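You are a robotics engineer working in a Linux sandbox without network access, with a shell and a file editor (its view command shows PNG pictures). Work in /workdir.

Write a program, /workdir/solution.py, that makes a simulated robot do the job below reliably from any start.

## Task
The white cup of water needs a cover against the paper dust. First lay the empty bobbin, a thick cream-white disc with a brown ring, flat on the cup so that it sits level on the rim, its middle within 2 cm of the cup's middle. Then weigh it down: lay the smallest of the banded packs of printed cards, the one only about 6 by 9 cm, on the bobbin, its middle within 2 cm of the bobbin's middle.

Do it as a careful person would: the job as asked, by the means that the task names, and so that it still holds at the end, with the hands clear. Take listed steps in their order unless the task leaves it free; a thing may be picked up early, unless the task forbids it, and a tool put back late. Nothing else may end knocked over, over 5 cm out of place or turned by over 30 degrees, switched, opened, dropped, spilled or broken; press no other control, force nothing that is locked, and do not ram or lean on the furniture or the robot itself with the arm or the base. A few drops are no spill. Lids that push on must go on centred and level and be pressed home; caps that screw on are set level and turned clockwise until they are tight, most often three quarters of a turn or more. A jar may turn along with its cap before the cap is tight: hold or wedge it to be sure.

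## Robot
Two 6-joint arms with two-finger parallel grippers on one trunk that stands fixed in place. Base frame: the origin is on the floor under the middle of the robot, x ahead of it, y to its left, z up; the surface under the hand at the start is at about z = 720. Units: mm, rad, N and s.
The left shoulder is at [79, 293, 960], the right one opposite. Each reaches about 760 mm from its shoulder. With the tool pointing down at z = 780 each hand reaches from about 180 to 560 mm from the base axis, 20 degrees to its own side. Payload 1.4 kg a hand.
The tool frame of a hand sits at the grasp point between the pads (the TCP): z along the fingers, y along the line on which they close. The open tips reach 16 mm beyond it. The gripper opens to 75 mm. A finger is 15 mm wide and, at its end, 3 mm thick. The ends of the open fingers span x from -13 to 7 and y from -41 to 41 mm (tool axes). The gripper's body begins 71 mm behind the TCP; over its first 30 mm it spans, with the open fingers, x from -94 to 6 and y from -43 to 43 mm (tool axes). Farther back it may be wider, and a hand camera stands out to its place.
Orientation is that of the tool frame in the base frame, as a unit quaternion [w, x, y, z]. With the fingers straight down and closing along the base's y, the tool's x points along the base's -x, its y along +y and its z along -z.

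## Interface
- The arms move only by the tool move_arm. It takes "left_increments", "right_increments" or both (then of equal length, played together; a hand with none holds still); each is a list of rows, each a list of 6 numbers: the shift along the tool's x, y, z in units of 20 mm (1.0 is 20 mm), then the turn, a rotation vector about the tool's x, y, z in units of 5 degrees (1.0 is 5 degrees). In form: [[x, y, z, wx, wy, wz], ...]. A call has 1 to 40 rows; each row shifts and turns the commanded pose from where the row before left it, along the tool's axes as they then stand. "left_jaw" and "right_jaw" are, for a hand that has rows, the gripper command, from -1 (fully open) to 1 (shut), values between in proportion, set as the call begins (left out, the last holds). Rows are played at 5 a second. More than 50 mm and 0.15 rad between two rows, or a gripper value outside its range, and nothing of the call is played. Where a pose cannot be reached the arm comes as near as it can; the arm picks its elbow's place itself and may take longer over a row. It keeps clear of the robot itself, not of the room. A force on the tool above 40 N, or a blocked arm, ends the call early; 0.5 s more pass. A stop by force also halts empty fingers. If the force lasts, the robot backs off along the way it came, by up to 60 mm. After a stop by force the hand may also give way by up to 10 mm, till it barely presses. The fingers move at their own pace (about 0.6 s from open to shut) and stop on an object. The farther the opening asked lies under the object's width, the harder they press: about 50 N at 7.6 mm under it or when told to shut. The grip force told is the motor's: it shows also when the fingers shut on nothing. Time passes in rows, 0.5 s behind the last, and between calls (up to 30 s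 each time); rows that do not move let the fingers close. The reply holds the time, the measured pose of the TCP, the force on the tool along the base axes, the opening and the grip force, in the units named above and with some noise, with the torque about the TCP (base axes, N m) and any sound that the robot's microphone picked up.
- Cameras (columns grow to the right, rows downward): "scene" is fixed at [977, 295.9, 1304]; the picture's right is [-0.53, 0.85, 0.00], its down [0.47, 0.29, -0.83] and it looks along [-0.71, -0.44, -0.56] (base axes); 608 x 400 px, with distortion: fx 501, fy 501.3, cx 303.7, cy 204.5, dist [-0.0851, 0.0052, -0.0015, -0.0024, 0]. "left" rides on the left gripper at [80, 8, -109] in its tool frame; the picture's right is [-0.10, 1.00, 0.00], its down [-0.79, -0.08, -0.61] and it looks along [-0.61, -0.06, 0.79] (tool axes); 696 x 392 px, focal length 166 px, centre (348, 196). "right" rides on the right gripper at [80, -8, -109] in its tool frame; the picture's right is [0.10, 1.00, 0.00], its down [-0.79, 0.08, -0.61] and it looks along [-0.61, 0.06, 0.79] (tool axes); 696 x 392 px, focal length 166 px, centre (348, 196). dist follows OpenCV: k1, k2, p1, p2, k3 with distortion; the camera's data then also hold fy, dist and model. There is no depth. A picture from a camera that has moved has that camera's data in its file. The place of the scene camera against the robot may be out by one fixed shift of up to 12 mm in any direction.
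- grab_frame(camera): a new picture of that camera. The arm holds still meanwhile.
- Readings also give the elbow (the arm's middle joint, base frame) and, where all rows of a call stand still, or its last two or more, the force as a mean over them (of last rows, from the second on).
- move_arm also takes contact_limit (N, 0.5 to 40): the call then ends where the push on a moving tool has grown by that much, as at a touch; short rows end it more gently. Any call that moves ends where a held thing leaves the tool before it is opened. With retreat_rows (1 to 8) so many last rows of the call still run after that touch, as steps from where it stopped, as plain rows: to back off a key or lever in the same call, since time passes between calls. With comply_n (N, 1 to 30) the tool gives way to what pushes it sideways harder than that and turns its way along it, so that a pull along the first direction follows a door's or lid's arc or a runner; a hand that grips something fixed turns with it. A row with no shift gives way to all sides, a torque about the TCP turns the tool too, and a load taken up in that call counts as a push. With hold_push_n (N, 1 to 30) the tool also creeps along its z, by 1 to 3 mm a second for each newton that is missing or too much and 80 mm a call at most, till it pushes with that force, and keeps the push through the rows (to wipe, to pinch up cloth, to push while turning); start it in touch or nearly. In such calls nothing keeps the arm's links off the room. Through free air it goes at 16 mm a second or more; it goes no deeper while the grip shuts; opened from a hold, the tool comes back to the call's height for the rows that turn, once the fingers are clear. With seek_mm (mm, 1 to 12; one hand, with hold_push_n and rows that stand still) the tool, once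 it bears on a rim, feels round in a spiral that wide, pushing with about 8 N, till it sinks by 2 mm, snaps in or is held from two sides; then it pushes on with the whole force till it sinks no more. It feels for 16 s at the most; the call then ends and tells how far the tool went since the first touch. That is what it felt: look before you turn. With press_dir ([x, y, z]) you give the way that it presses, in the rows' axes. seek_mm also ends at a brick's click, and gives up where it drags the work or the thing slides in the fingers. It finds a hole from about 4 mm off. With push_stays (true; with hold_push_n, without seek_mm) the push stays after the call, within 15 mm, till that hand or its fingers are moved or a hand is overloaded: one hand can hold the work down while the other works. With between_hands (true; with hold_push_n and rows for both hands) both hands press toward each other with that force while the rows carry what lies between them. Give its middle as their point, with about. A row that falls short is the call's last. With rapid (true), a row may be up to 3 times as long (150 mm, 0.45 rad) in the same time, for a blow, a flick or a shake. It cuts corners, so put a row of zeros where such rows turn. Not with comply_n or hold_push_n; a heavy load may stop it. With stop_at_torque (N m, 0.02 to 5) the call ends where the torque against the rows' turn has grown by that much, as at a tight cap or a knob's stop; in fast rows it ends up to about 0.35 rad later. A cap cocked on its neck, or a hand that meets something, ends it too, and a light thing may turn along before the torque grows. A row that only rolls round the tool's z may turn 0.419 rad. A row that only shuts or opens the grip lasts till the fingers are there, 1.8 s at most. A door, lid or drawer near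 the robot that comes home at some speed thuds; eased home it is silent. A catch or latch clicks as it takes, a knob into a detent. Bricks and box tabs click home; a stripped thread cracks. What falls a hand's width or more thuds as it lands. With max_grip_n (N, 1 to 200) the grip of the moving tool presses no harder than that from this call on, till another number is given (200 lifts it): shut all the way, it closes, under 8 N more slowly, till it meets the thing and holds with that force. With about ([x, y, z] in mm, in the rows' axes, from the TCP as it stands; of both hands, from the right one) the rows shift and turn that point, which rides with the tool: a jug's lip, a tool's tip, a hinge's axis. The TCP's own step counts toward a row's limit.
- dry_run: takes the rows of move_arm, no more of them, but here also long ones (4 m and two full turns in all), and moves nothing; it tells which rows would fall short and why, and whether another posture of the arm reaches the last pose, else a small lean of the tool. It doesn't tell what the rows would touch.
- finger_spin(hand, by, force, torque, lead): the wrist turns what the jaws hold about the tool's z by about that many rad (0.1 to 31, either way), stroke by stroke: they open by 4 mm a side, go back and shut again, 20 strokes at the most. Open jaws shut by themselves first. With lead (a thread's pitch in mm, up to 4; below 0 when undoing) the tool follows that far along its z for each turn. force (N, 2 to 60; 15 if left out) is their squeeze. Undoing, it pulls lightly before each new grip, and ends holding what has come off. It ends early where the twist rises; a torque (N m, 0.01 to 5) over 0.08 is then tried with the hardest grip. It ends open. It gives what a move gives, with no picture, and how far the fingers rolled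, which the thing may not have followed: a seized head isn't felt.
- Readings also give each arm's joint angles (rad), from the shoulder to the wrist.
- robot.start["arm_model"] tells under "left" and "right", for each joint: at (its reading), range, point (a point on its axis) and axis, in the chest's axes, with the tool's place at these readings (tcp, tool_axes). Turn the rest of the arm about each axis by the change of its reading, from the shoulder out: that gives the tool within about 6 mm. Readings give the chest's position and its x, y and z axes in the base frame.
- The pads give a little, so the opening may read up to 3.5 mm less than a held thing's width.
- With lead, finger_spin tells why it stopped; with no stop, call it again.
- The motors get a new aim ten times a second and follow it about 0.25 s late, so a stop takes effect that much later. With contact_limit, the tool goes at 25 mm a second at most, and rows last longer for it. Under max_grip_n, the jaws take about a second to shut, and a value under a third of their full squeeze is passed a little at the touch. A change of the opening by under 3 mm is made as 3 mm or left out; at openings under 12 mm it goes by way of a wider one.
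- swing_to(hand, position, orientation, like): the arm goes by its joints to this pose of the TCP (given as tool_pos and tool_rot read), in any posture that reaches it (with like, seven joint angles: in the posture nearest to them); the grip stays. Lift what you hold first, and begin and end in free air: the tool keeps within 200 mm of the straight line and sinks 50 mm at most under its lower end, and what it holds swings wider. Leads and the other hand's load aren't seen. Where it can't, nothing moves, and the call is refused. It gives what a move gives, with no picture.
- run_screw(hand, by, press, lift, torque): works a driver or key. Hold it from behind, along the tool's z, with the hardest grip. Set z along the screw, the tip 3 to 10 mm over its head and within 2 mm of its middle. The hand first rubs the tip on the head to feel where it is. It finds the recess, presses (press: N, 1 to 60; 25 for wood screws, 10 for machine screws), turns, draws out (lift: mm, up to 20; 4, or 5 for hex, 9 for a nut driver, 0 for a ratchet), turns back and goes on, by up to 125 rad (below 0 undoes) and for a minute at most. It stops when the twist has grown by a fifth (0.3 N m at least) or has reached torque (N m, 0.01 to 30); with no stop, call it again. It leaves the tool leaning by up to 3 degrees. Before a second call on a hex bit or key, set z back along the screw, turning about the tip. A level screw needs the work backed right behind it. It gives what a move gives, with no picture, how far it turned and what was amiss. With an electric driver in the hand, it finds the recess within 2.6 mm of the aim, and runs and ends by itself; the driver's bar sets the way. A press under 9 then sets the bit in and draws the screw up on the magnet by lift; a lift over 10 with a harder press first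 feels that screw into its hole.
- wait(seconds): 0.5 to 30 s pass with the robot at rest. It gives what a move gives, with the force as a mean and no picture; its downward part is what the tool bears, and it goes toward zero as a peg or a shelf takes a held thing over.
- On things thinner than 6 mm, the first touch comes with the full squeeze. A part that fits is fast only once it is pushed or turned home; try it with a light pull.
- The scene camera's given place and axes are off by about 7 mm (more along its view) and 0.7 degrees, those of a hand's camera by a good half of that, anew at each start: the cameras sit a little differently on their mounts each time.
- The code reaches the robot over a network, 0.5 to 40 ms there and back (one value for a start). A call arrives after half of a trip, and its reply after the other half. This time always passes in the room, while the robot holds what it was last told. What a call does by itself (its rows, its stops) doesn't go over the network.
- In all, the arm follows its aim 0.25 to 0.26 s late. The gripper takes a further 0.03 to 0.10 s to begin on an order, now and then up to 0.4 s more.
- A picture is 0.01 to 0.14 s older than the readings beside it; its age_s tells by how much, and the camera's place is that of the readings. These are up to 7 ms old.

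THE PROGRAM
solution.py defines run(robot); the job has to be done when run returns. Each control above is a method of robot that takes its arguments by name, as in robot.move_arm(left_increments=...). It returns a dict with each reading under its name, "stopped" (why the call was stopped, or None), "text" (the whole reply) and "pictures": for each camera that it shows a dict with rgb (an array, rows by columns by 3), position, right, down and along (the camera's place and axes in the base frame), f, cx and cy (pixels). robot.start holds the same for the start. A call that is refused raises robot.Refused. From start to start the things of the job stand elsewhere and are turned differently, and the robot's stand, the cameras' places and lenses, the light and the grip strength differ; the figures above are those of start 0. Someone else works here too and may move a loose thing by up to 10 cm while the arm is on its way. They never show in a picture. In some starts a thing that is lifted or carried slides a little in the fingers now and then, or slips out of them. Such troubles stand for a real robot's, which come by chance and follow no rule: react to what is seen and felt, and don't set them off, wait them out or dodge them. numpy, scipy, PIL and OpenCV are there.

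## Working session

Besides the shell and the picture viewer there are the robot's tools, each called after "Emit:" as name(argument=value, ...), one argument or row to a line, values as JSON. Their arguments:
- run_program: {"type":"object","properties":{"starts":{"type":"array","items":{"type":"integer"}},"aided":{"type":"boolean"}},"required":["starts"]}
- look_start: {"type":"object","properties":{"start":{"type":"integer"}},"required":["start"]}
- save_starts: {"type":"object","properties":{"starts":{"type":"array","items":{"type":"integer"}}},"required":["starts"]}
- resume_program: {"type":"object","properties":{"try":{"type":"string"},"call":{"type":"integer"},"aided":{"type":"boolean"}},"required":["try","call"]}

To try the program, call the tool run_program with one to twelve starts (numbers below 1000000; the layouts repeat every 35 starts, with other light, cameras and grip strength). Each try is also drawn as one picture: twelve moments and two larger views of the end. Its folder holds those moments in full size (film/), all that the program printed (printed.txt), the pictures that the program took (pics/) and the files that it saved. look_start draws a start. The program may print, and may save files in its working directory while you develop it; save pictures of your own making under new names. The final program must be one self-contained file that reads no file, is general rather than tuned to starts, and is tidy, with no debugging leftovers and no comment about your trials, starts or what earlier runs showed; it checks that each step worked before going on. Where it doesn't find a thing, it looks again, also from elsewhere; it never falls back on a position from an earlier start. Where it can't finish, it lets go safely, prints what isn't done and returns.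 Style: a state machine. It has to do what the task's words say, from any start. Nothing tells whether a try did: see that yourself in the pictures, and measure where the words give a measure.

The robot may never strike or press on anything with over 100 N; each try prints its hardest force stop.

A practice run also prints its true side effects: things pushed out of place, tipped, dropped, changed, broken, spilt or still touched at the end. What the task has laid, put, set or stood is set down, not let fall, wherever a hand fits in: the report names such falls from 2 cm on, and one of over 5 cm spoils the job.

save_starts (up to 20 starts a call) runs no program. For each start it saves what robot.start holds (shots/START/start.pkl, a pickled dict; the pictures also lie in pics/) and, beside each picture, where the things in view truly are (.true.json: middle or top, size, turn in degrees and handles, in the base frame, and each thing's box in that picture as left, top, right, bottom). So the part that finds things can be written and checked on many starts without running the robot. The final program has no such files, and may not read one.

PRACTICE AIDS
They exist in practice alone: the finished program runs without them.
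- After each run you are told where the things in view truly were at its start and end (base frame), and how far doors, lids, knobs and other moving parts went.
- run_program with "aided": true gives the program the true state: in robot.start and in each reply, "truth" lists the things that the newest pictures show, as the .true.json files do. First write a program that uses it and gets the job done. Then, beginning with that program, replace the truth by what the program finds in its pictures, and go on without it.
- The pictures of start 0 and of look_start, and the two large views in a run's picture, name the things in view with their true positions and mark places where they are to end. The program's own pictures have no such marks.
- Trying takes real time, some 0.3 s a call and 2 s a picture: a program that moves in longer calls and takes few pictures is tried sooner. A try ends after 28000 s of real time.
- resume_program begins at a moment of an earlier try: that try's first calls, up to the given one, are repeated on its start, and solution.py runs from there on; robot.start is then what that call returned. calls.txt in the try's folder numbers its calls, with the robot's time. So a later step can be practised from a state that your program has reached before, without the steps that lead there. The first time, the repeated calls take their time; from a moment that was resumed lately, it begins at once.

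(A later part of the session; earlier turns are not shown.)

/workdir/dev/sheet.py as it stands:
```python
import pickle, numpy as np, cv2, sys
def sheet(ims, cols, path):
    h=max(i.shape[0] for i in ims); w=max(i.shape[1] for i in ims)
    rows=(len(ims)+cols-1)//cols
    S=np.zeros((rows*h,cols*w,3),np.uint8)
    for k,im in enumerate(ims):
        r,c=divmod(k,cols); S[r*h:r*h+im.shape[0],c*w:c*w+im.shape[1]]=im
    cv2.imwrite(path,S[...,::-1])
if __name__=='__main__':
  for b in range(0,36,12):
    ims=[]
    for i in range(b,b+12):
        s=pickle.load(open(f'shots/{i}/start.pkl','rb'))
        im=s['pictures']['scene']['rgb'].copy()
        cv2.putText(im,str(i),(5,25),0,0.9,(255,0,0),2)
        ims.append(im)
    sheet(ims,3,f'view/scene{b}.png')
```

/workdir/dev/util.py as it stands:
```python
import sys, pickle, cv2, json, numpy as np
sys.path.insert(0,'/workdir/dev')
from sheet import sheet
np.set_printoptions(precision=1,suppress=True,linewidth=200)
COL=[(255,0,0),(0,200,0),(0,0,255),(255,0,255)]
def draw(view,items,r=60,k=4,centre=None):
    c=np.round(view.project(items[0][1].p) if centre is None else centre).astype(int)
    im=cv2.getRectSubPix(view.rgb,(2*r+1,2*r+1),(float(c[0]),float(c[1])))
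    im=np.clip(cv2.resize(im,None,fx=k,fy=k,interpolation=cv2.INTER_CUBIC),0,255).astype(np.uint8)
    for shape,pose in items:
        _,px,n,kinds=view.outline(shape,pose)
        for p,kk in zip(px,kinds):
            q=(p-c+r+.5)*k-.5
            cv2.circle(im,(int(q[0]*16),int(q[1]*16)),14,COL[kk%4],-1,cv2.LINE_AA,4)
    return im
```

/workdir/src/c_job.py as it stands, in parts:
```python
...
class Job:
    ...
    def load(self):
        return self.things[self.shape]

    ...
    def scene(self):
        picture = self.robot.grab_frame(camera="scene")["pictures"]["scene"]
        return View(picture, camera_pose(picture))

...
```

```bash
cd /workdir; cat src/b_arm.py
```

```text
# ---------------------------------------------------------------- arms

SEEN, TRACKED = 0.5, 0.33    # the least match quality for a first look at a thing, and for the looks after it
TRAVEL_HEIGHT = 940.0
TRUNK_FRONT = 195.0          # a hand's camera has to stay ahead of this x
LEAST_SLACK = 2.0
SHOULDER_OFFSET, WRIST_LINK = 20.0, 73.5
# Points in the tool frame: the fingers' lowest corner, where their pads take a thing, the camera, and the wrist.
FINGERTIP, PADS, CAMERA, WRIST = np.array([[6.0, 0, 16], [-2, 0, 4], [80, 0, -109], [-44, 0, -167]])
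# Balls (x, y, z, radius) in the tool frame that cover the open fingers, the body and the camera.
HAND = np.array([(x, side * y, z, radius) for side in (1, -1) for x, y, z, radius in (
    (-3, 38, 8, 8), (-15, 42, -42, 20), (-20, 22, -90, 28), (-70, 22, -90, 28), (45, 0, -115, 26), (80, 8, -112, 20))])


class Setback(Exception):
    """A step did not work."""


def leaning(heading, tilt):
    """The tool's orientation with the fingers leaning outward by tilt and the camera below them."""
    ahead = direction(heading)
    z = np.sin(tilt) * ahead - np.cos(tilt) * UP
    x = -np.cos(tilt) * ahead - np.sin(tilt) * UP
    return np.c_[x, np.cross(z, x), z]


class Arm:
    """One arm with its gripper and camera.

    The readings of the tool's orientation are some degrees off. twist is the correction, measured
    on things that lie level, and sway is the doubt about it, which grows again with every long move.
    """

    def __init__(self, robot, side):
        self.robot, self.side = robot, side
        self.reply = robot.start
        self.command = self.reading
        self.twist, self.sway = np.eye(3), 0.06
        self.shut = False
        self.mount = self.reading.inverse() @ camera_pose(robot.start["pictures"][side])
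        self.mount_quality = SEEN
        joints = np.array(robot.start["arm_model"][side]["point"]) + robot.start["chest position"]
        self.base = np.r_[joints[0, :2], joints[1, 2]]
        self.span = length(joints[3] - joints[1]) + length(joints[4] - joints[3])

    @property
    def reading(self):
        w, x, y, z = self.reply[self.side + "_tool_rot"]
        return Pose(self.reply[self.side + "_tool_pos"], Rotation.from_quat([x, y, z, w]).as_matrix())

    @property
    def tool(self):
        return self.reading @ Pose(np.zeros(3), self.twist)

    @property
    def target(self):
        """The pose that the tool was last told to take."""
        return self.command @ Pose(np.zeros(3), self.twist)

    @property
    def opening(self):
        return self.reply[self.side + "_opening"]

    @property
    def holding(self):
        return self.shut and self.opening > 10

    @property
    def lag(self):
        """How far the tool is from where it was told to be."""
        return self.reading.p - self.command.p

    def bearing(self, point):
        return heading_of(point - self.base)

    def command_for(self, tool):
        return Pose(tool.p, tool.R @ self.twist.T)

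    def slack(self, command):
        """How much farther the arm could stretch at this commanded pose."""
        wrist = command.apply(WRIST)
        outward = unit((wrist - self.base) * FLAT)
        link = unit(outward * (outward @ command.R[:, 2]) + UP * command.R[2, 2])
        return self.span - length(wrist - WRIST_LINK * link - self.base - SHOULDER_OFFSET * outward)

    def within_reach(self, command):
        command = command.moved([max(0.0, TRUNK_FRONT - command.apply(CAMERA)[0]), 0.0, 0.0])
        for _ in range(3):
            command = command.moved(direction(self.bearing(command.p)) * min(0.0, self.slack(command) - LEAST_SLACK))
        return command

    def send(self, rows, **options):
        self.reply = self.robot.move_arm(**{self.side + "_increments": rows}, **options)

    def pause(self, seconds):
        self.reply = self.robot.wait(seconds=seconds)

    def set_jaws(self, shut, **options):
        self.send([[0.0] * 6] * 5, **{self.side + "_jaw": 1.0 if shut else -1.0}, **options)
        self.shut = shut

    def play(self, command, step=30.0):
        """Takes the commanded pose along a straight line to a new one, or as near to it as the arm reaches."""
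        command = self.within_reach(command)
        shift, spin = command.p - self.command.p, turn_of(self.command.R.T @ command.R)
        if length(shift) > 60:
            self.sway = max(self.sway, 0.04)
        count = int(np.clip(np.ceil(max(length(shift) / step, length(spin) / 0.1)), 1, 40))
        shift, spin = shift / count, spin / count
        self.send([np.r_[shift @ self.command.R @ turn(spin * row) / 20, np.degrees(spin) / 5].tolist()
                   for row in range(count)])
        fell_short = any("out of reach" in key for key in self.reply)
        self.command = self.reading if fell_short or self.reply["stopped"] else command
        if self.reply["stopped"]:
            raise Setback(self.reply["stopped"])

    def go(self, tool, step=30.0):
        self.play(self.command_for(tool), step)

    def rise(self):
        climb = TRAVEL_HEIGHT - self.tool.p[2]
        if climb > 15:
            self.go(self.tool.moved(UP * climb), step=20.0)

    def travel(self, tool):
        """Goes to a pose over the top of everything on the table."""
        self.rise()
        self.go(Pose(np.r_[tool.p[:2], max(tool.p[2], TRAVEL_HEIGHT)], tool.R))
        if tool.p[2] < TRAVEL_HEIGHT:
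            self.go(tool)

    def nudge(self, shift, orientation=None, step=10.0):
        """A short step of the command. A hand that stays far behind its command has met something."""
        spin = np.zeros(3) if orientation is None else turn_of(orientation @ self.tool.R.T)
        self.play(self.command.moved(shift, 0.8 * spin * (length(spin) > 0.015)), step)
        if self.lag[2] > 22 or length(self.lag) > 45:
            self.play(self.reading, step=10.0)
            raise Setback("the hand is blocked")

    def follow(self, goal, step=8.0):
        """Leads the tool to a pose near by, making up after each step for what friction held back."""
        start = self.tool.p
        legs = max(1, int(np.ceil(length(goal.p - start) / step)))
        for leg in range(1, legs + 4):
            self.nudge(start + (goal.p - start) * min(leg / legs, 1.0) - self.tool.p, goal.R)
            miss = goal.p - self.tool.p
            if leg >= legs and length(miss) < 3.5 and abs(miss @ goal.R[:, 1]) < 1.2:
                return

    def sink(self, rest, height):
        """One step down toward a height above the tool pose rest, keeping in line with it while still clear.

        Friction in the wrist makes any turn of the tool move it too, so near the end it is not turned.
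        """
        miss = rest.p - self.tool.p
        gap = -miss[2]
        down = np.clip(0.5 * (gap - height), 2.5, 10.0)
        self.nudge(0.5 * miss * FLAT * (gap > 3) - down * UP, rest.R if gap > 22 else None)

    def touch_down(self, rest, above, below):
        """Sinks until a support stops the hand, at most so far above or below the tool pose rest."""
        gaps = [self.tool.p[2] - rest.p[2]]
        while gaps[-1] > -below:
            if len(gaps) > 3 and gaps[-4] - gaps[-1] < 2.5 and gaps[-1] < above and self.lag[2] > 4:
                self.nudge(4.0 * UP)
                return
            if len(gaps) > 100:
                raise Setback("the hand does not come down")
            self.sink(rest, above)
            gaps.append(self.tool.p[2] - rest.p[2])

    def view(self):
        """A picture from the hand. While the fingers are open, they show where its camera truly sits."""
        tool = self.tool
        view = View(self.robot.grab_frame(camera=self.side)["pictures"][self.side], tool @ self.mount)
        if self.opening > 74:
            fingers = match_near(view, FINGERS, tool, 5.0, 0.007)
            if fingers.quality > self.mount_quality:
                self.mount, self.mount_quality = fingers.pose.inverse() @ view.pose, fingers.quality
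                view.pose = tool @ self.mount
        view.screens = [(hull, tool) for hull in FINGERS.hulls(self.opening)]
        return view

    def sight(self, view, shape, guess, doubt, least=SEEN):
        """The pose of a level thing in a picture from the hand, or None; its lean corrects the twist."""
        match = match_near(view, shape, guess, doubt, self.sway)
        if match.quality < least or length(match.pose.p - guess.p) > 2 * doubt + 400 * self.sway:
            return None
        tool = self.tool
        self.twist = self.twist @ turn(tool.R.T @ match.pose.levelling)
        self.sway = max(0.012, self.sway / 2)
        return self.tool @ tool.inverse() @ match.pose


# ---------------------------------------------------------------- grips

BEST_TILT = np.radians(33.0)
TILTS = np.radians(np.r_[0.0, 11.0, 22.0, np.arange(33.0, 56.0, 1.5)])
HOLD_HEIGHT = 25.0          # over its underside, where the fingers cross a thing
TIP_GAP, CAMERA_GAP = 5.0, 22.0    # how far the fingertips and the camera stay over the surface
OVERLOOK = (40.0, 140.0)    # how far short of a thing, and how far above it, the hand first looks at it
ASIDE, STANDOFF, POISED = 95.0, 55.0, 42.0    # a held thing waits so far beside and above its support, then over it


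@dataclass
class Thing:
    shape: object
    pose: Pose

    @property
    def top(self):
        return self.pose.p + UP * self.shape.half


@dataclass
class Grip:
    """A way to take a thing. overhang is how far short of its middle the fingers take it."""

    arm: Arm
    heading: float
    tilt: float
    overhang: float
    cost: float = 0.0

    def tool(self, shape, middle, station=(0.0, 0.0), heading=None):
        """The tool's pose at a station (so far short, so far above) by a thing with this middle."""
        heading = self.heading if heading is None else heading
        hand = Pose(np.zeros(3), leaning(heading, self.tilt))
        tip, camera = HOLD_HEIGHT + hand.apply(np.array([FINGERTIP, CAMERA]) - PADS)[:, 2]
        deeper = min(tip - TIP_GAP, camera - CAMERA_GAP) / np.cos(self.tilt)
        short, above = station
        hold = middle + UP * (HOLD_HEIGHT - shape.half + above) - direction(heading) * (self.overhang + short)
        return Pose(hold - hand.apply(PADS - UP * deeper), hand.R)


def along_pack(pose, heading):
    """Of the two ways along the pack, the one nearer to the heading."""
    return heading + (heading_of(pose.R[:, 0]) - heading + np.pi / 2) % np.pi - np.pi / 2


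def clearance(tool, things):
    """The least gap between the hand and the things, each taken as an upright cylinder, or the trunk."""
    balls = tool.apply(HAND[:, :3])
    gaps = [np.maximum(np.linalg.norm((balls - thing.top) * FLAT, axis=1) - thing.shape.radius,
                       balls[:, 2] - thing.top[2]) - HAND[:, 3] for thing in things]
    return float(np.min(gaps, initial=tool.apply(CAMERA)[0] - TRUNK_FRONT))


def choose_grip(arms, load, goal, others):
    """The best grip that takes the load and lays it with its middle at the goal, or None."""
    grips = []
    for arm in arms:
        bearing = arm.bearing(load.pose.p)
        if load.shape is PACK:
            headings = [along_pack(load.pose, bearing)]
        else:
            headings = bearing + np.radians(np.arange(-75, 76, 15))
        for heading, tilt, overhang in itertools.product(headings, TILTS, load.shape.overhangs):
            grip = Grip(arm, heading, tilt, overhang)
            slack = arm.slack(arm.command_for(grip.tool(load.shape, goal, (0.0, 20.0), arm.bearing(goal))))
            if slack < (-25.0 if tilt == TILTS[-1] and load.shape is BOBBIN else 0.0):
                continue
            way_in = [grip.tool(load.shape, load.pose.p, station) for station in load.shape.way_in]
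            slack_in = min(arm.slack(arm.command_for(tool)) for tool in way_in)
            gap = min(clearance(tool, others) for tool in way_in)
            if slack_in > LEAST_SLACK and gap > 0:
                slack = min(slack, slack_in)
                grip.cost = ((10 * (tilt - BEST_TILT)) ** 2 + (overhang / 9) ** 2 + 2 * (heading - bearing) ** 2
                             + (max(0.0, 30 - slack) / 6) ** 2 + (max(0.0, 25 - gap) / 5) ** 2 - slack / 500)
                grips.append(grip)
    return min(grips, key=lambda grip: grip.cost, default=None)
```

```bash
cd /workdir; cat src/c_job.py; cat build.sh; cat dev/foot.py
```

```text
# ---------------------------------------------------------------- the job

PILE = (CUP, BOBBIN, PACK)    # from the bottom up
FOUND, LIKELY = 0.56, 0.4     # match qualities in a search of the whole picture
CENTRED, LEVEL = 15.0, np.radians(6.0)
LEAST_PURCHASE = 10.0         # how far the fingertips must reach below the top of a held thing
MOST_SETBACKS = 20
# Where the hands look from (x, y to their own side, z, heading to their own side); at the first they rest.
LOOKOUTS = ((320.0, 450.0, 1000.0, 0.4), (370.0, 170.0, 950.0, -0.4), (500.0, 250.0, 940.0, -0.3))


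def below(shape):
    return PILE[PILE.index(shape) - 1]


def piled_height(shape):
    """The height of the shape's middle in the finished pile."""
    return TABLE + sum(2 * lower.half for lower in PILE[:PILE.index(shape)]) + shape.half


def squared(in_hand):
    """A pose in the tool frame, once the shutting fingers have centred the thing and turned it square."""
    up = unit(in_hand.R[:, 2] * [1.0, 0.0, 1.0])
    across = np.array([0.0, np.copysign(1.0, in_hand.R[1, 1]), 0.0])
    return Pose(in_hand.p * [1.0, 0.0, 1.0], np.c_[np.cross(across, up), across, up])


def lookout(arm, x, y, z, heading):
    side = np.sign(arm.base[1])
    return Pose([x, side * y, z], leaning(side * heading, 0.45))


class Job:
    """The state machine: each state is a method that returns the next one."""

    def __init__(self, robot):
        self.robot = robot
        self.arms = [Arm(robot, "right"), Arm(robot, "left")]
        self.things = {}         # where each shape was last seen
        self.piled = set()       # shapes last seen up on the pile
        self.lifted = set()      # shapes that a hand has taken
        self.laid = set()        # shapes that were laid on the pile and passed the check
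        self.resting = set()     # arms that stand at their rest
        self.setbacks = 0
        self.thorough = False    # whether the next survey looks from everywhere
        self.shape = None        # what is being moved
        self.grip = None
        self.in_hand = None      # its pose in the tool frame
        self.origin = None       # where it was taken
        self.spot = None         # where it is to be put down, with the heading; None for the pile

    def run(self):
        state = self.survey
        while state is not None:
            try:
                state = state()
            except (Setback, self.robot.Refused) as trouble:
                self.note_setback(trouble)
                state = self.recover
            if self.setbacks > MOST_SETBACKS + 2:
                break
            if self.setbacks >= MOST_SETBACKS and state is not None:
                state = self.finish
        missing = [f"the {shape.name} on the {below(shape).name}" for shape in PILE[1:] if shape not in self.laid]
        print("Not done: " + " and ".join(missing) if missing else "Done.")

    def note_setback(self, trouble):
        print(f"Setback: {trouble}.")
        self.setbacks += 1

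    # ------------------------------------------------------------ states

    def survey(self):
        """Finds what the next step needs, and decides which thing to move."""
        thorough, self.thorough = self.thorough, False
        matches = {}
        for view, sway in self.outlooks():
            for shape in PILE:
                if thorough or shape not in matches or matches[shape].quality < FOUND:
                    matches[shape] = best([self.search_levels(view, shape, sway)] + [matches.get(shape, NO_MATCH)])
            if not thorough and self.take_stock(matches, FOUND):
                break
        else:
            if not self.take_stock(matches, LIKELY):
                raise Setback("not every thing was found")
        self.laid &= self.piled
        if self.laid == {BOBBIN, PACK}:
            return self.finish
        self.shape = PACK if BOBBIN in self.laid or PACK in self.piled else BOBBIN
        return self.plan

    def plan(self):
        """Chooses the arm and the grip. What can't go onto the pile in one go is first put on a free spot."""
        self.spot = None
        if self.shape is BOBBIN or BOBBIN in self.laid:
            self.grip = choose_grip(self.arms, self.load, self.goal, self.others)
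            if self.grip is not None:
                return self.approach
        self.grip, self.spot = self.choose_relay()
        return self.approach

    def approach(self):
        """Brings the hand over the thing and finds it with the hand's own camera."""
        arm = self.arm
        for other in self.arms:
            if other is not arm:
                self.rest(other)
        self.resting.discard(arm)
        arm.travel(self.grip.tool(self.shape, self.load.pose.p, OVERLOOK))
        self.thorough = True
        shift = self.find_again(arm.view(), self.shape, 35.0)
        self.thorough = False
        if length(shift) > 45:
            return self.plan
        for thing in self.others:
            thing.pose = thing.pose.moved(shift)
        if self.spot is not None:
            self.spot = self.spot.moved(shift)
        self.grip = choose_grip([arm], self.load, self.goal, self.others) or self.grip
        return self.reach_in

    def reach_in(self):
        """Brings the fingers around the thing, and looks at it anew at every station on the way."""
        arm, shape, grip, load = self.arm, self.shape, self.grip, self.load
        for number, station in enumerate(shape.way_in):
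            if shape is PACK:
                grip.heading = along_pack(load.pose, grip.heading)
            tool = grip.tool(shape, load.pose.p, station)
            if number == 0:
                arm.go(tool)
            else:
                arm.follow(tool, step=15.0 if station[1] > 20 else 8.0)
            pose = arm.sight(arm.view(), shape, load.pose, 12.0 if number == 0 else 6.0, TRACKED)
            if pose is None:
                raise Setback(f"the {shape.name} is no longer where it was")
            load.pose = pose
        tool = grip.tool(shape, load.pose.p)
        if length(tool.p - arm.tool.p) > 3.5:
            arm.follow(tool)
        if length(tool.p - arm.tool.p) > 7:
            raise Setback(f"the fingers are not around the {shape.name}")
        return self.grasp

    def grasp(self):
        arm, shape = self.arm, self.shape
        self.in_hand = squared(arm.tool.inverse() @ self.load.pose)
        self.origin = Pose(self.load.pose.p, turn(UP * self.grip.heading))
        self.lifted.add(shape)
        self.laid.discard(shape)
        arm.set_jaws(True, max_grip_n=shape.squeeze)
        self.check_hold()
        return self.lift

    def lift(self):
        arm = self.arm
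        arm.follow(arm.tool.moved(UP * 25), step=13.0)
        self.check_hold()
        self.look_at_load(arm.view())
        if self.shape.half - self.in_hand.local(FINGERTIP)[2] < LEAST_PURCHASE:
            raise Setback(f"the {self.shape.name} has slid down in the fingers")
        return self.carry

    def carry(self):
        """Carries the thing to a place beside and above its support, or above its spot on the table."""
        arm = self.arm
        if self.spot is None:
            side = np.sign(arm.bearing(arm.tool.p) - arm.bearing(self.goal)) or 1.0
            standoff = self.laying(STANDOFF, side * ASIDE)
            height = standoff.p[2]
        else:
            standoff = self.laying(STANDOFF)
            height = standoff.p[2] + max(other.top[2] for other in self.others) - (self.goal[2] - self.shape.half)
        height = max(height, arm.command.p[2])
        for tool in (arm.target.moved(UP * (height - arm.target.p[2])), standoff.moved(UP * (height - standoff.p[2])), standoff):
            if length(tool.p - arm.target.p) > 12:
                arm.go(tool, step=20.0)
                self.check_hold()
        return self.aim if self.spot is None else self.lay

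    def aim(self):
        """Finds the support with the hand's camera and brings the thing just over its middle."""
        arm, support = self.arm, self.things[below(self.shape)]
        view = arm.view()
        self.look_at_load(view)
        if length(self.find_again(view, support.shape, 35.0) * FLAT) > 35:
            return self.carry
        if arm.slack(arm.command_for(self.laying())) < -8:
            raise Setback(f"the {support.shape.name} is out of reach with this grip")
        shortfall = self.laying(POISED).p[2] - arm.tool.p[2]
        if shortfall > 4:
            arm.follow(arm.tool.moved(UP * shortfall), step=25.0)
        poised = self.laying(POISED)
        arm.nudge((poised.p - arm.tool.p) * FLAT, poised.R, step=18.0)
        for height, doubt in ((POISED + 10, 15.0), (22.0, 6.0), (10.0, 4.0)):
            while arm.tool.p[2] > self.laying(height + 3).p[2]:
                arm.sink(self.laying(), height)
            self.check_hold()
            view = arm.view()
            self.look_at_load(view)
            pose = arm.sight(view, support.shape, support.pose, doubt, TRACKED)
            if pose is None:
                self.note_setback(f"the {support.shape.name} is no longer where it was")
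                arm.follow(arm.tool.moved(UP * 20), step=20.0)
                return self.carry
            support.pose = pose
        return self.lay

    def lay(self):
        """Sets the thing down, lets go and draws the hand back."""
        arm = self.arm
        lean = length((arm.tool @ self.in_hand).levelling)
        rest = self.laying(BOBBIN.radius * np.sin(lean))
        if self.spot is None:
            arm.touch_down(rest, above=8.0, below=1.5)
        else:
            arm.touch_down(rest, above=25.0, below=25.0)
        self.check_hold()
        self.load.pose = arm.tool @ self.in_hand
        self.let_go()
        return self.inspect if self.spot is None else self.survey

    def inspect(self):
        """Checks with the hand's camera that each layer of the pile lies level and centred on the next."""
        arm = self.arm
        view = arm.view()
        upper = None
        for shape in PILE[PILE.index(self.shape)::-1]:
            thing = self.things[shape]
            match = match_near(view, shape, thing.pose, 12.0, 0.04 if upper is None else 0.012)
            if match.quality >= LIKELY:
                thing.pose = match.pose
            elif upper is None:
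                raise Setback(f"the {shape.name} does not lie where it was laid")
            if upper is not None:
                offset = length((upper.pose.p - thing.pose.p) * FLAT)
                if offset > CENTRED or length(upper.pose.levelling) > LEVEL:
                    self.laid.discard(upper.shape)
                    raise Setback(f"the {upper.shape.name} lies askew, {offset:.0f} mm off the {shape.name}'s middle")
            view.screens.append((shape.hull, thing.pose))
            upper = thing
        self.laid.add(self.shape)
        arm.rise()
        return self.survey

    def recover(self):
        """After a setback, a thing still in the hand is put back where it was taken; then all is looked at anew."""
        if self.grip is None:
            return self.survey
        arm = self.arm
        arm.pause(1.5)
        if arm.holding:
            self.spot = self.origin
            if length((self.laying().p - arm.tool.p) * FLAT) < 20:
                return self.lay
            arm.follow(arm.tool.moved(UP * 20), step=10.0)
            return self.carry
        if arm.tool.p[2] < TRAVEL_HEIGHT - 50:
            self.let_go()
        elif arm.shut:
            arm.set_jaws(False)
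        arm.rise()
        return self.survey

    def finish(self):
        """Sets down whatever is still in a hand and takes both hands out of the way."""
        for arm in self.arms:
            if arm.holding:
                arm.touch_down(arm.tool.moved(-100 * UP), above=100.0, below=100.0)
                self.let_go()
            self.rest(arm)
        return None

    # ------------------------------------------------------------ the thing being moved

    @property
    def arm(self):
        return self.grip.arm

    @property
    def load(self):
        return self.things[self.shape]

    @property
    def others(self):
        return [thing for shape, thing in self.things.items() if shape is not self.shape]

    @property
    def goal(self):
        """Where the middle of the thing is to lie."""
        return self.things[below(self.shape)].top + UP * self.shape.half if self.spot is None else self.spot.p

    def laying(self, above=0.0, aside=0.0):
        """The tool's pose that holds the thing level above its goal, swung aside about the arm's base."""
        arm = self.arm
        heading = arm.bearing(self.goal) if self.spot is None else heading_of(self.spot.R[:, 0])
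        hand = Pose(np.zeros(3), leaning(heading, self.grip.tilt))
        level = hand.moved(np.zeros(3), (hand @ self.in_hand).levelling)
        if self.spot is None or -level.R[2, 2] > np.cos(TILTS[-1]):
            hand = level
        outward = self.goal + UP * above - hand.apply(self.in_hand.p) - arm.base
        return Pose(arm.base, turn(UP * aside / length(outward * FLAT))) @ Pose(outward, hand.R)

    def check_hold(self):
        if abs(self.arm.opening - self.shape.width) > 8 and not (self.spot is not None and self.arm.holding):
            raise Setback(f"the {self.shape.name} is not in the fingers")

    def look_at_load(self, view):
        """Measures how the thing sits in the fingers, and marks it as a screen in the view."""
        tool = self.arm.tool
        match = match_held(view, self.shape, tool, self.in_hand)
        if match.quality < TRACKED:
            raise Setback(f"the {self.shape.name} is not to be seen in the fingers")
        self.in_hand = tool.inverse() @ match.pose
        view.screens.append((self.shape.hull, match.pose))

    def let_go(self):
        arm = self.arm
        if arm.shut:
            arm.set_jaws(False)
        back = -unit(arm.tool.R[:, 2] * FLAT)
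        arm.play(arm.command.moved(back * 18 + UP * 25), step=8.0)
        arm.play(arm.command.moved(back * 32 + UP * 30), step=15.0)

    # ------------------------------------------------------------ looking

    def rest(self, arm):
        if arm not in self.resting:
            arm.travel(lookout(arm, *LOOKOUTS[0]))
            self.resting.add(arm)

    def scene(self):
        picture = self.robot.grab_frame(camera="scene")["pictures"]["scene"]
        return View(picture, camera_pose(picture))

    def outlooks(self):
        """Views of the table with the doubt about their lean: as the arms stand, then from elsewhere."""
        yield self.scene(), 0.015
        for arm in self.arms:
            self.rest(arm)
        yield self.scene(), 0.015
        for arm in self.arms:
            self.resting.discard(arm)
            for place in LOOKOUTS[1:]:
                arm.travel(lookout(arm, *place))
                yield arm.view(), arm.sway
            self.rest(arm)

    def search_levels(self, view, shape, sway):
        """The best match of a shape on the table or, once it has been lifted, on the pile."""
        heights = [TABLE + shape.half] + [piled_height(shape)] * (shape in self.lifted)
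        return best([NO_MATCH] + [Match(view.at_height(match.pose, z), match.quality)
                                  for z in heights for match in search(view, shape, z, sway)])

    def take_stock(self, matches, least):
        """Notes the good matches, and what must lie beneath them. Tells whether the next step has all it needs."""
        self.things, self.piled = {}, set()
        for shape in reversed(PILE):
            if shape not in self.things and matches[shape].quality >= least:
                self.things[shape] = Thing(shape, matches[shape].pose)
            if shape in self.things and self.things[shape].pose.p[2] > TABLE + shape.half + 1:
                self.piled.add(shape)
                support = below(shape)
                self.things[support] = Thing(support, Pose(np.r_[self.things[shape].pose.p[:2], piled_height(support)]))
        return BOBBIN in self.things and CUP in self.things and (PACK in self.things or BOBBIN not in self.piled)

    def find_again(self, view, shape, doubt):
        """Finds a thing in the hand's view, else anywhere at its height. Returns how far its place changed."""
        thing = self.things[shape]
        pose = self.arm.sight(view, shape, thing.pose, doubt)
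        if pose is None:
            match = best([NO_MATCH] + search(view, shape, thing.pose.p[2], self.arm.sway))
            if match.quality < FOUND:
                scene = self.scene()
                z = piled_height(shape) if shape in self.piled else TABLE + shape.half
                match = best([NO_MATCH] + search(scene, shape, z, 0.015))
                if match.quality < FOUND or length((match.pose.p - thing.pose.p) * FLAT) < 50:
                    raise Setback(f"the {shape.name} is not to be seen from the hand")
            pose = match.pose.moved(np.zeros(3), match.pose.levelling)
        shift, thing.pose = pose.p - thing.pose.p, pose
        return shift

    def choose_relay(self):
        """A grip and a free spot on the table from which the thing can go on to the pile."""
        view, load, goal = self.scene(), self.load, self.goal
        options = []
        for distance, sector in itertools.product((110.0, 180.0), range(12)):
            middle = np.r_[load.pose.p[:2], TABLE + self.shape.half] + direction(sector * np.pi / 6) * distance
            if not bare(view, middle) or any(length((middle - other.pose.p) * FLAT) < 150 for other in self.others):
                continue
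            grip = choose_grip(self.arms, load, middle, self.others)
            if grip is not None:
                spot = Pose(middle, turn(UP * grip.arm.bearing(middle)))
                onward = choose_grip(self.arms, Thing(self.shape, spot), goal, self.others)
                if onward is not None and clearance(grip.tool(self.shape, middle, heading=heading_of(spot.R[:, 0])),
                                                    self.others) > 15:
                    options.append((grip.cost + onward.cost, grip, spot))
        if not options:
            raise Setback(f"the {self.shape.name} cannot be brought to the {below(self.shape).name}")
        return min(options, key=lambda option: option[0])[1:]


def run(robot):
    Job(robot).run()
#!/bin/sh
cd /workdir
cat src/a_vision.py src/b_arm.py src/c_job.py > solution.py
[ "$1" = dev ] && cat dev/foot.py >> solution.py
[ -n "$2" ] && cat "$2" >> solution.py
python3 -c "import ast;ast.parse(open('solution.py').read())" && wc -l solution.py


# ======================= development logging only =======================
_job = run


def run(robot):
    import pickle, traceback, time
    np.set_printoptions(precision=1, suppress=True, linewidth=200)
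    log = []; G = globals(); st = dict(grab=-1, truth={}, calls=0)

    def say(*a):
        log.append(("note", {}, (" ".join(str(x) for x in a),)))

    def strip(o):
        o = dict(o)
        if o.get("pictures"):
            o["pictures"] = {k: {a: b for a, b in v.items() if a != "rgb"} for k, v in o["pictures"].items()}
        return o

    class Spy:
        Refused = robot.Refused
        start = robot.start

        def __getattr__(self, name):
            def call(**kw):
                out = getattr(robot, name)(**kw)
                st["calls"] += 1
                log.append((name, kw, strip(out)))
                if name == "grab_frame":
                    st["grab"] += 1; st["cam"] = kw["camera"]
                    st["truth"] = {t["name"][:5]: t for t in out.get("truth", []) if abs(t["centre"][1]) < 600}
                    say("  -- picture", st["grab"], kw["camera"], "call", st["calls"], *[
                        "%s%s t%s" % (k[0].upper(), np.array(t["centre"]).astype(int), t["tilt"]) for k, t in st["truth"].items() if k in ("empty", "wetti", "small")])
                return out
            return call

    _near, _search = match_near, search

    def near(view, shape, guess, doubt, sway):
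        m = _near(view, shape, guess, doubt, sway)
        name = getattr(shape, "name", "fingers")
        if name != "fingers":
            say("     fit %s q%.2f" % (name, m.quality), m.pose.p, "d", m.pose.p - guess.p, "lean", np.degrees(m.pose.levelling)[:2], "doubt", doubt)
        log.append(("fit", {}, dict(grab=st["grab"], name=name, cam=(view.pose.p, view.pose.R), pose=(m.pose.p, m.pose.R), guess=(guess.p, guess.R),
                                    doubt=doubt, sway=sway, q=m.quality, truth=st["truth"], screens=[(s, p.p, p.R) for s, p in view.screens])))
        return m

    def srch(view, shape, z, sway):
        r = _search(view, shape, z, sway); b = best([NO_MATCH] + r)
        say("     search %s z%.0f q%.2f" % (shape.name, z, b.quality), b.pose.p)
        return r
    _held = match_held

    def held(view, shape, tool, in_hand):
        m = _held(view, shape, tool, in_hand); guess = tool @ in_hand
        say("     fit %s q%.2f" % (shape.name, m.quality), m.pose.p, "d", m.pose.p - guess.p, "lean", np.degrees(m.pose.levelling)[:2], "held")
        log.append(("fit", {}, dict(grab=st["grab"], name=shape.name, cam=(view.pose.p, view.pose.R), pose=(m.pose.p, m.pose.R), guess=(guess.p, guess.R),
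                                    held=True, q=m.quality, truth=st["truth"], screens=[(s, p.p, p.R) for s, p in view.screens])))
        return m
    G["match_near"], G["search"], G["match_held"] = near, srch, held

    def wrap(cls, name, before=None, after=None):
        f = getattr(cls, name)

        def g(self, *a, **k):
            if before: before(self, *a, **k)
            try:
                r = f(self, *a, **k)
            except Setback as e:
                raise
            if after: after(self, *a, **k)
            return r
        g.__name__ = name
        setattr(cls, name, g)

    def gripinfo(j):
        g = j.grip
        say("   grip", j.shape.name, g.arm.side, "h%.0f t%.1f o%.0f cost %.1f" % (np.degrees(g.heading), np.degrees(g.tilt), g.overhang, g.cost),
            "spot", None if j.spot is None else j.spot.p, "twist", np.degrees(turn_of(g.arm.twist)), "mount q%.2f" % g.arm.mount_quality)
    for n in "survey plan approach reach_in grasp lift carry aim lay inspect recover finish put_back".split():
        if hasattr(Job, n):
            wrap(Job, n, (lambda n: lambda j: say("#", n, "call", st["calls"]))(n), gripinfo if n in ("plan", "approach") else None)
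    wrap(Job, "note_setback", lambda j, t: say("!! noted", t))
    wrap(Job, "look_at_load", None, lambda j, v: say("     in hand", j.in_hand.p, "pitch %.1f" % np.degrees(np.arctan2(-j.in_hand.R[0, 2], -j.in_hand.R[2, 2])), "open", j.arm.opening, j.arm.reply[j.arm.side + "_finger_force"]))
    wrap(Arm, "follow", lambda a, *x, **k: st.update(c0=st["calls"]),
         lambda a, goal, **k: say("   follow", st["calls"] - st["c0"], "miss", goal.p - a.tool.p, "lag", a.tool.p - a.command.p, "slack %.0f" % a.slack(a.command)))
    wrap(Arm, "touch_down", lambda a, rest, **k: st.update(rest=rest.p, tr=[]),
         lambda a, rest, **k: (say("   lower (gap,lag,fz)", *st["tr"]), say("   lower miss", rest.p - a.tool.p, "slack %.0f" % a.slack(a.command))))
    wrap(Arm, "nudge", None, lambda a, *x, **k: "rest" in st and st["tr"].append("%.1f/%.1f/%.0f" % (a.tool.p[2] - st["rest"][2], a.tool.p[2] - a.command.p[2], a.reply[a.side + "_force"][2])))
    log.append(("start", {}, strip(robot.start)))
    t0 = time.process_time()
    try:
        _job(Spy())
    except Exception:
        traceback.print_exc()
        raise
    finally:
        say("cpu %.0f" % (time.process_time() - t0))
        pickle.dump(log, open("log.pkl", "wb"))
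```

```bash
cd /workdir; ls runs | tail -30; cat dev/show.py; cat dev/t8.py; cat dev/t7.py; python3 -c "
import json,glob
for f in sorted(glob.glob('shots/25/pics/*scene.true.json')): 
    for t in json.load(open(f)): print(t)
"
```

```text
005_start22
006_start15
007_start0
007_start22
007_start7
008_start3
009_start15
009_start3
009_start30
009_start7
010_start10
010_start13
010_start15
010_start26
010_start3
010_start30
010_start5
010_start7
011_start11
011_start13
011_start15
011_start17
011_start2
011_start21
011_start25
011_start27
011_start28
011_start31
011_start34
011_start4
"""show.py run cols n1 n2 ... : pictures (by grab number) with the logged fits drawn"""
import sys, glob, os
sys.path.insert(0,'/workdir/src')
from util import *
from notes import loadlog
from a_vision import *
SH={'cup':CUP,'bobbin':BOBBIN,'pack':PACK,'fingers':FINGERS}
def pics(d):
    L=loadlog(d); fs=[f for f in sorted(glob.glob(d+'/pics/*.png'),key=lambda f:int(os.path.basename(f).split('_')[0])) if not os.path.basename(f).startswith('000')]
    gs=[o['pictures'][kw['camera']] for n,kw,o in L if n=='grab_frame']
    assert len(fs)==len(gs),(len(fs),len(gs))
    return L,fs,gs
def pic(fs,gs,i): return dict(gs[i],rgb=cv2.imread(fs[i])[...,::-1].copy())
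def overlay(im,view,shape,pose,x0,y0,k):
    _,px,n,kinds=view.outline(shape,pose)
    for p,kk in zip(px,kinds):
        q=(p-[x0,y0]+.5)*k-.5
        if abs(q).max()<5000: cv2.circle(im,(int(q[0]*16),int(q[1]*16)),14,COL[kk%4],-1,cv2.LINE_AA,4)
if __name__=='__main__':
    d=sys.argv[1]; L,fs,gs=pics(d); ims=[]; raw=os.environ.get('RAW'); full=os.environ.get('FULL')
    for i in map(int,sys.argv[3:]):
        p=pic(fs,gs,i); x0,y0,w,h,k=(238,30,220,200,2.4) if p['rgb'].shape[1]==696 and not full else (0,0,696,400,1)
        im=np.zeros((h,w,3),np.uint8); c=p['rgb'][y0:y0+h,x0:x0+w]; im[:c.shape[0],:c.shape[1]]=c
        im=cv2.resize(im,None,fx=k,fy=k,interpolation=cv2.INTER_CUBIC); t=str(i)
        for n,kw,o in L:
            if n=='fit' and o['grab']==i and o['name']!='fingers':
                v=View(p,Pose(*o['cam'])); v.screens=[(s,Pose(a,b)) for s,a,b in o['screens']]
                if not raw: overlay(im,v,SH[o['name']],Pose(*o['pose']),x0,y0,k)
                t+=' %s %.2f'%(o['name'],o['q'])
        cv2.putText(im,t,(5,18),0,0.55,(255,0,0),2); ims.append(im)
    sheet(ims,int(sys.argv[2]),'/workdir/view/m.png')
import sys, types
from util import *
from kin import load, truth
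exec(open('/workdir/src/a_vision.py').read()+open('/workdir/src/b_arm.py').read())
rng=np.random.default_rng(0)
for i in range(35):
    s=load(i); T=truth(i); rob=types.SimpleNamespace(start=s); arms=[Arm(rob,'right'),Arm(rob,'left')]
    b,c,k=[Thing(sh,Pose(T[n]['centre'],turn(UP*np.radians(T[n]['yaw'])))) for sh,n in ((BOBBIN,'empty bobbin'),(CUP,'wetting cup'),(PACK,'small banded card pack'))]
    b2=Thing(BOBBIN,Pose(c.top+UP*13))
    def d(g): return 'NONE' if g is None else f'{g.arm.side:5s} h{np.degrees(g.heading):4.0f} t{np.degrees(g.tilt):4.1f} o{g.overhang:2.0f} c{g.cost:5.1f}'
    g1=choose_grip(arms,b,b2.pose.p,[c,k]); g2=choose_grip(arms,k,b2.top+UP*15,[c,b2])
    n=0
    for a in range(0,12,2):
        n+= choose_grip(arms,Thing(PACK,k.pose.moved(direction(a*np.pi/6)*80)),b2.top+UP*15,[c,b2]) is None
    print(i,d(g1),'|',d(g2),'| moved pack infeasible',n)
import sys; sys.path.insert(0,'/workdir/src')
from util import *
from a_vision import *
from kin import load, truth
import time
SH=[('empty bobbin',BOBBIN,733),('wetting cup',CUP,757.5),('small banded card pack',PACK,735)]
for i in range(int(sys.argv[1]),int(sys.argv[2])):
    s=load(i); pic=s['pictures']['scene']; v=View(pic,camera_pose(pic)); T=truth(i); out=f'{i:2d} '; t0=time.time()
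    for name,sh,z in SH:
        r=search(v,sh,z,0.015)
        if sh is BOBBIN: r2=search(v,sh,808,0.015)
        d=lambda m: np.linalg.norm(v.at_height(m.pose,z).p-T[name]['centre'])
        good=[m for m in r if d(m)<35]; bad=[m for m in r if d(m)>=35]
        g=best(good) if good else None
        out+=(f'{g.quality:.2f} {(v.at_height(g.pose,z).p-T[name]["centre"])[:2]} dz{g.pose.p[2]-z:3.0f}' if g else 'MISS').ljust(26)+f' bad {max([m.quality for m in bad]+[0]):.2f}'
        if sh is BOBBIN: out+=' up %.2f z%.0f'%(best(r2).quality,best(r2).pose.p[2])
        out+=' | '
    print(out,'%.1fs'%(time.time()-t0))
time_s
things
```

View /workdir/shots/25/pics/000_scene.png

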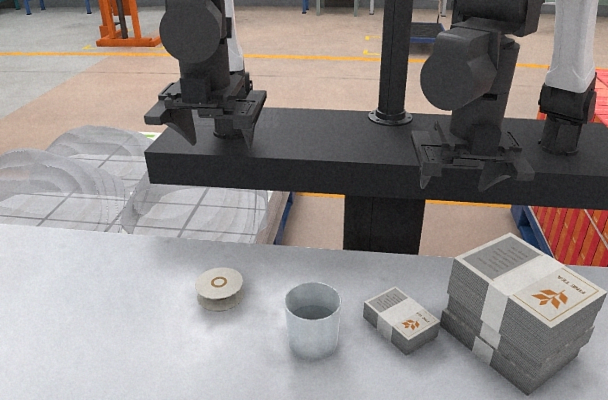

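```bash
cd /workdir; cat dev/kin.py | head -40; cat dev/util.py; python3 - <<'E'
import json,numpy as np
for i in range(35):
    T=json.load(open(f'shots/{i}/pics/000_scene.true.json'))['things']
    big=[t for t in T if 'pack' in t['name'] and 'small' not in t['name']]
    sm=[t for t in T if 'small' in t['name']][0]
    if i in (0,25): 
        for t in T: print(t)
    print(i,len(big),[(np.round(t['centre']).astype(int).tolist(),round(t['yaw'])) for t in big], 'small',np.round(sm['centre']).astype(int).tolist(),round(sm['yaw']))
E
```

```text
import pickle, json, numpy as np
from scipy.spatial.transform import Rotation as Rot
from scipy.optimize import least_squares
def load(i): return pickle.load(open(f'/workdir/shots/{i}/start.pkl','rb'))
def truth(i,cam=None):
    T={}
    for c in ([cam] if cam else ['scene','left','right']):
        for t in json.load(open(f'/workdir/shots/{i}/pics/000_{c}.true.json'))['things']:
            n=t['name']
            if n=='banded card pack': n+=str(int(t['centre'][2]))
            T.setdefault(n,t)
    return T
class Kin:
    def __init__(s,start,side):
        m=start['arm_model'][side]
        s.at=np.array(m['at']); s.rng=np.array(m['range']); s.pt=np.array(m['point']); s.ax=np.array(m['axis'])
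        s.tcp=np.array(m['tcp']); s.R=np.array(m['tool_axes']).T
        s.c=np.array(start['chest position'])
    def fk(s,q):
        p=s.tcp.copy(); R=s.R.copy()
        for j in range(6,-1,-1):
            if j==2: continue
            M=Rot.from_rotvec(s.ax[j]/np.linalg.norm(s.ax[j])*(q[j]-s.at[j])).as_matrix()
            p=M@(p-s.pt[j])+s.pt[j]; R=M@R
        return p+s.c,R
    def ik(s,p,R,q0=None):
        idx=[0,1,3,4,5,6]
        def f(x):
            q=np.zeros(7); q[idx]=x
            pp,RR=s.fk(q)
            return np.r_[pp-p,200*Rot.from_matrix(RR@R.T).as_rotvec()]
        x0=(s.at if q0 is None else q0)[idx]
        r=least_squares(f,np.clip(x0,s.rng[idx,0]+1e-3,s.rng[idx,1]-1e-3),bounds=(s.rng[idx,0],s.rng[idx,1]))
        q=np.zeros(7); q[idx]=r.x
        return q,np.linalg.norm(r.fun)
def toolR(az,tilt):
    u=np.array([np.cos(az),np.sin(az),0]); up=np.array([0,0,1.])
    z=np.sin(tilt)*u-np.cos(tilt)*up; x=-np.cos(tilt)*u-np.sin(tilt)*up
    return np.c_[x,np.cross(z,x),z]
if __name__=='__main__':
import sys, pickle, cv2, json, numpy as np
sys.path.insert(0,'/workdir/dev')
from sheet import sheet
np.set_printoptions(precision=1,suppress=True,linewidth=200)
COL=[(255,0,0),(0,200,0),(0,0,255),(255,0,255)]
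def draw(view,items,r=60,k=4,centre=None):
    c=np.round(view.project(items[0][1].p) if centre is None else centre).astype(int)
    im=cv2.getRectSubPix(view.rgb,(2*r+1,2*r+1),(float(c[0]),float(c[1])))
    im=np.clip(cv2.resize(im,None,fx=k,fy=k,interpolation=cv2.INTER_CUBIC),0,255).astype(np.uint8)
    for shape,pose in items:
        _,px,n,kinds=view.outline(shape,pose)
        for p,kk in zip(px,kinds):
            q=(p-c+r+.5)*k-.5
            cv2.circle(im,(int(q[0]*16),int(q[1]*16)),14,COL[kk%4],-1,cv2.LINE_AA,4)
    return im
{'name': 'empty bobbin', 'centre': [433.0, -117.0, 733.0], 'size': [72.0, 72.0, 26.0], 'yaw': 75.0, 'tilt': 0, 'foot_top_z': [720.0, 746.0], 'box': [240, 240, 281, 277]}
{'name': 'wetting cup', 'centre': [641.0, -90.0, 758.0], 'size': [74.0, 72.0, 75.0], 'yaw': 116.0, 'tilt': 0, 'foot_top_z': [720.0, 795.0], 'box': [159, 295, 217, 368]}
{'name': 'small banded card pack', 'centre': [508.0, 122.0, 735.0], 'size': [90.0, 60.0, 30.0], 'yaw': -138.0, 'tilt': 0, 'foot_top_z': [720.0, 750.0], 'box': [337, 308, 396, 374]}
{'name': 'banded card pack', 'centre': [501.0, 294.0, 825.0], 'size': [150.0, 110.0, 30.0], 'yaw': -142.0, 'tilt': 0, 'foot_top_z': [810.0, 840.0], 'box': [433, 286, 577, 409]}
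{'name': 'banded card pack', 'centre': [500.0, 294.0, 795.0], 'size': [150.0, 110.0, 30.0], 'yaw': -141.0, 'tilt': 0, 'foot_top_z': [780.0, 810.0], 'box': [430, 309, 568, 415]}
{'name': 'banded card pack', 'centre': [499.0, 298.0, 765.0], 'size': [150.0, 110.0, 30.0], 'yaw': -140.0, 'tilt': 0, 'foot_top_z': [750.0, 780.0], 'box': [430, 329, 565, 415]}
{'name': 'banded card pack', 'centre': [498.0, 293.0, 735.0], 'size': [150.0, 110.0, 30.0], 'yaw': -139.0, 'tilt': 0, 'foot_top_z': [720.0, 750.0], 'box': [422, 340, 465, 415]}
0 4 [([501, 294, 825], -142), ([500, 294, 795], -141), ([499, 298, 765], -140), ([498, 293, 735], -139)] small [508, 122, 735] -138
1 4 [([442, 168, 825], -142), ([441, 168, 795], -141), ([440, 172, 765], -140), ([439, 167, 735], -139)] small [428, 20, 735] -138
2 4 [([451, 351, 825], -142), ([450, 351, 795], -141), ([449, 355, 765], -140), ([448, 350, 735], -139)] small [511, 194, 735] -138
3 4 [([451, 119, 825], -142), ([450, 119, 795], -141), ([449, 123, 765], -140), ([448, 118, 735], -139)] small [488, -39, 735] -138
4 4 [([501, 169, 825], -142), ([500, 169, 795], -141), ([499, 173, 765], -140), ([498, 168, 735], -139)] small [441, 13, 735] -138
5 4 [([501, 280, 825], -142), ([500, 280, 795], -141), ([499, 284, 765], -140), ([498, 279, 735], -139)] small [589, 108, 735] -138
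6 4 [([416, 218, 825], -142), ([415, 218, 795], -141), ([414, 222, 765], -140), ([413, 217, 735], -139)] small [530, 55, 735] -138
7 4 [([451, 352, 825], -142), ([450, 352, 795], -141), ([449, 356, 765], -140), ([448, 351, 735], -139)] small [481, 184, 735] -138
8 4 [([546, 218, 825], -142), ([545, 218, 795], -141), ([544, 222, 765], -140), ([543, 217, 735], -139)] small [586, 59, 735] -138
9 4 [([551, 157, 825], -142), ([550, 157, 795], -141), ([549, 161, 765], -140), ([548, 156, 735], -139)] small [564, -17, 735] -138
10 4 [([367, 218, 825], -142), ([366, 218, 795], -141), ([365, 222, 765], -140), ([364, 217, 735], -139)] small [367, 54, 735] -138
11 4 [([451, 105, 825], -142), ([450, 105, 795], -141), ([449, 109, 765], -140), ([448, 104, 735], -139)] small [505, -63, 735] -138
12 4 [([501, 142, 825], -142), ([500, 142, 795], -141), ([499, 146, 765], -140), ([498, 141, 735], -139)] small [501, -22, 735] -138
13 4 [([551, 321, 825], -142), ([550, 321, 795], -141), ([549, 325, 765], -140), ([548, 320, 735], -139)] small [541, 161, 735] -138
14 4 [([451, 235, 825], -142), ([450, 235, 795], -141), ([449, 239, 765], -140), ([448, 234, 735], -139)] small [415, 78, 735] -138
15 4 [([614, 218, 825], -142), ([613, 218, 795], -141), ([612, 222, 765], -140), ([611, 217, 735], -139)] small [568, 55, 735] -138
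16 4 [([501, 90, 825], -142), ([500, 90, 795], -141), ([499, 94, 765], -140), ([498, 89, 735], -139)] small [546, -75, 735] -138
17 4 [([501, 444, 825], -142), ([500, 444, 795], -141), ([499, 448, 765], -140), ([498, 443, 735], -139)] small [479, 276, 735] -138
18 4 [([551, 147, 825], -142), ([550, 147, 795], -141), ([549, 151, 765], -140), ([548, 146, 735], -139)] small [599, -18, 735] -138
19 4 [([451, 281, 825], -142), ([450, 281, 795], -141), ([449, 285, 765], -140), ([448, 280, 735], -139)] small [457, 115, 735] -138
20 4 [([551, 292, 825], -142), ([550, 292, 795], -141), ([549, 296, 765], -140), ([548, 291, 735], -139)] small [547, 130, 735] -138
21 4 [([614, 168, 825], -142), ([613, 168, 795], -141), ([612, 172, 765], -140), ([611, 167, 735], -139)] small [568, 1, 735] -138
22 4 [([501, 161, 825], -142), ([500, 161, 795], -141), ([499, 165, 765], -140), ([498, 160, 735], -139)] small [430, -8, 735] -138
23 4 [([593, 168, 825], -142), ([592, 168, 795], -141), ([591, 172, 765], -140), ([590, 167, 735], -139)] small [548, 9, 735] -138
24 4 [([501, 240, 825], -142), ([500, 240, 795], -141), ([499, 244, 765], -140), ([498, 239, 735], -139)] small [508, 76, 735] -138
{'name': 'empty bobbin', 'centre': [362.0, -249.0, 733.0], 'size': [72.0, 72.0, 26.0], 'yaw': -151.0, 'tilt': 0, 'foot_top_z': [720.0, 746.0], 'box': [195, 268, 244, 312]}
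{'name': 'wetting cup', 'centre': [438.0, -98.0, 758.0], 'size': [74.0, 72.0, 75.0], 'yaw': 92.0, 'tilt': 0, 'foot_top_z': [720.0, 795.0], 'box': [284, 281, 342, 360]}
{'name': 'small banded card pack', 'centre': [396.0, 20.0, 735.0], 'size': [90.0, 60.0, 30.0], 'yaw': -138.0, 'tilt': 0, 'foot_top_z': [720.0, 750.0], 'box': [363, 286, 441, 356]}
{'name': 'banded card pack', 'centre': [410.0, 168.0, 825.0], 'size': [150.0, 110.0, 30.0], 'yaw': -142.0, 'tilt': 0, 'foot_top_z': [810.0, 840.0], 'box': [449, 232, 608, 349]}
{'name': 'banded card pack', 'centre': [409.0, 168.0, 795.0], 'size': [150.0, 110.0, 30.0], 'yaw': -141.0, 'tilt': 0, 'foot_top_z': [780.0, 810.0], 'box': [446, 274, 598, 366]}
{'name': 'banded card pack', 'centre': [408.0, 172.0, 765.0], 'size': [150.0, 110.0, 30.0], 'yaw': -140.0, 'tilt': 0, 'foot_top_z': [750.0, 780.0], 'box': [445, 293, 596, 383]}
{'name': 'banded card pack', 'centre': [407.0, 167.0, 735.0], 'size': [150.0, 110.0, 30.0], 'yaw': -139.0, 'tilt': 0, 'foot_top_z': [720.0, 750.0], 'box': [438, 306, 581, 399]}
25 4 [([410, 168, 825], -142), ([409, 168, 795], -141), ([408, 172, 765], -140), ([407, 167, 735], -139)] small [396, 20, 735] -138
26 4 [([551, 36, 825], -142), ([550, 36, 795], -141), ([549, 40, 765], -140), ([548, 35, 735], -139)] small [475, -123, 735] -138
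27 4 [([501, 458, 825], -142), ([500, 458, 795], -141), ([499, 462, 765], -140), ([498, 457, 735], -139)] small [547, 300, 735] -138
28 4 [([357, 218, 825], -142), ([356, 218, 795], -141), ([355, 222, 765], -140), ([354, 217, 735], -139)] small [364, 62, 735] -138
29 4 [([551, 160, 825], -142), ([550, 160, 795], -141), ([549, 164, 765], -140), ([548, 159, 735], -139)] small [542, -13, 735] -138
30 2 [([604, 268, 825], -142), ([603, 268, 795], -141)] small [649, 98, 735] -138
31 4 [([451, 384, 825], -142), ([450, 384, 795], -141), ([449, 388, 765], -140), ([448, 383, 735], -139)] small [448, 213, 735] -138
32 4 [([450, 268, 825], -142), ([449, 268, 795], -141), ([448, 272, 765], -140), ([447, 267, 735], -139)] small [502, 99, 735] -138
33 4 [([451, 296, 825], -142), ([450, 296, 795], -141), ([449, 300, 765], -140), ([448, 295, 735], -139)] small [413, 135, 735] -138
34 4 [([501, 133, 825], -142), ([500, 133, 795], -141), ([499, 137, 765], -140), ([498, 132, 735], -139)] small [514, -27, 735] -138
```

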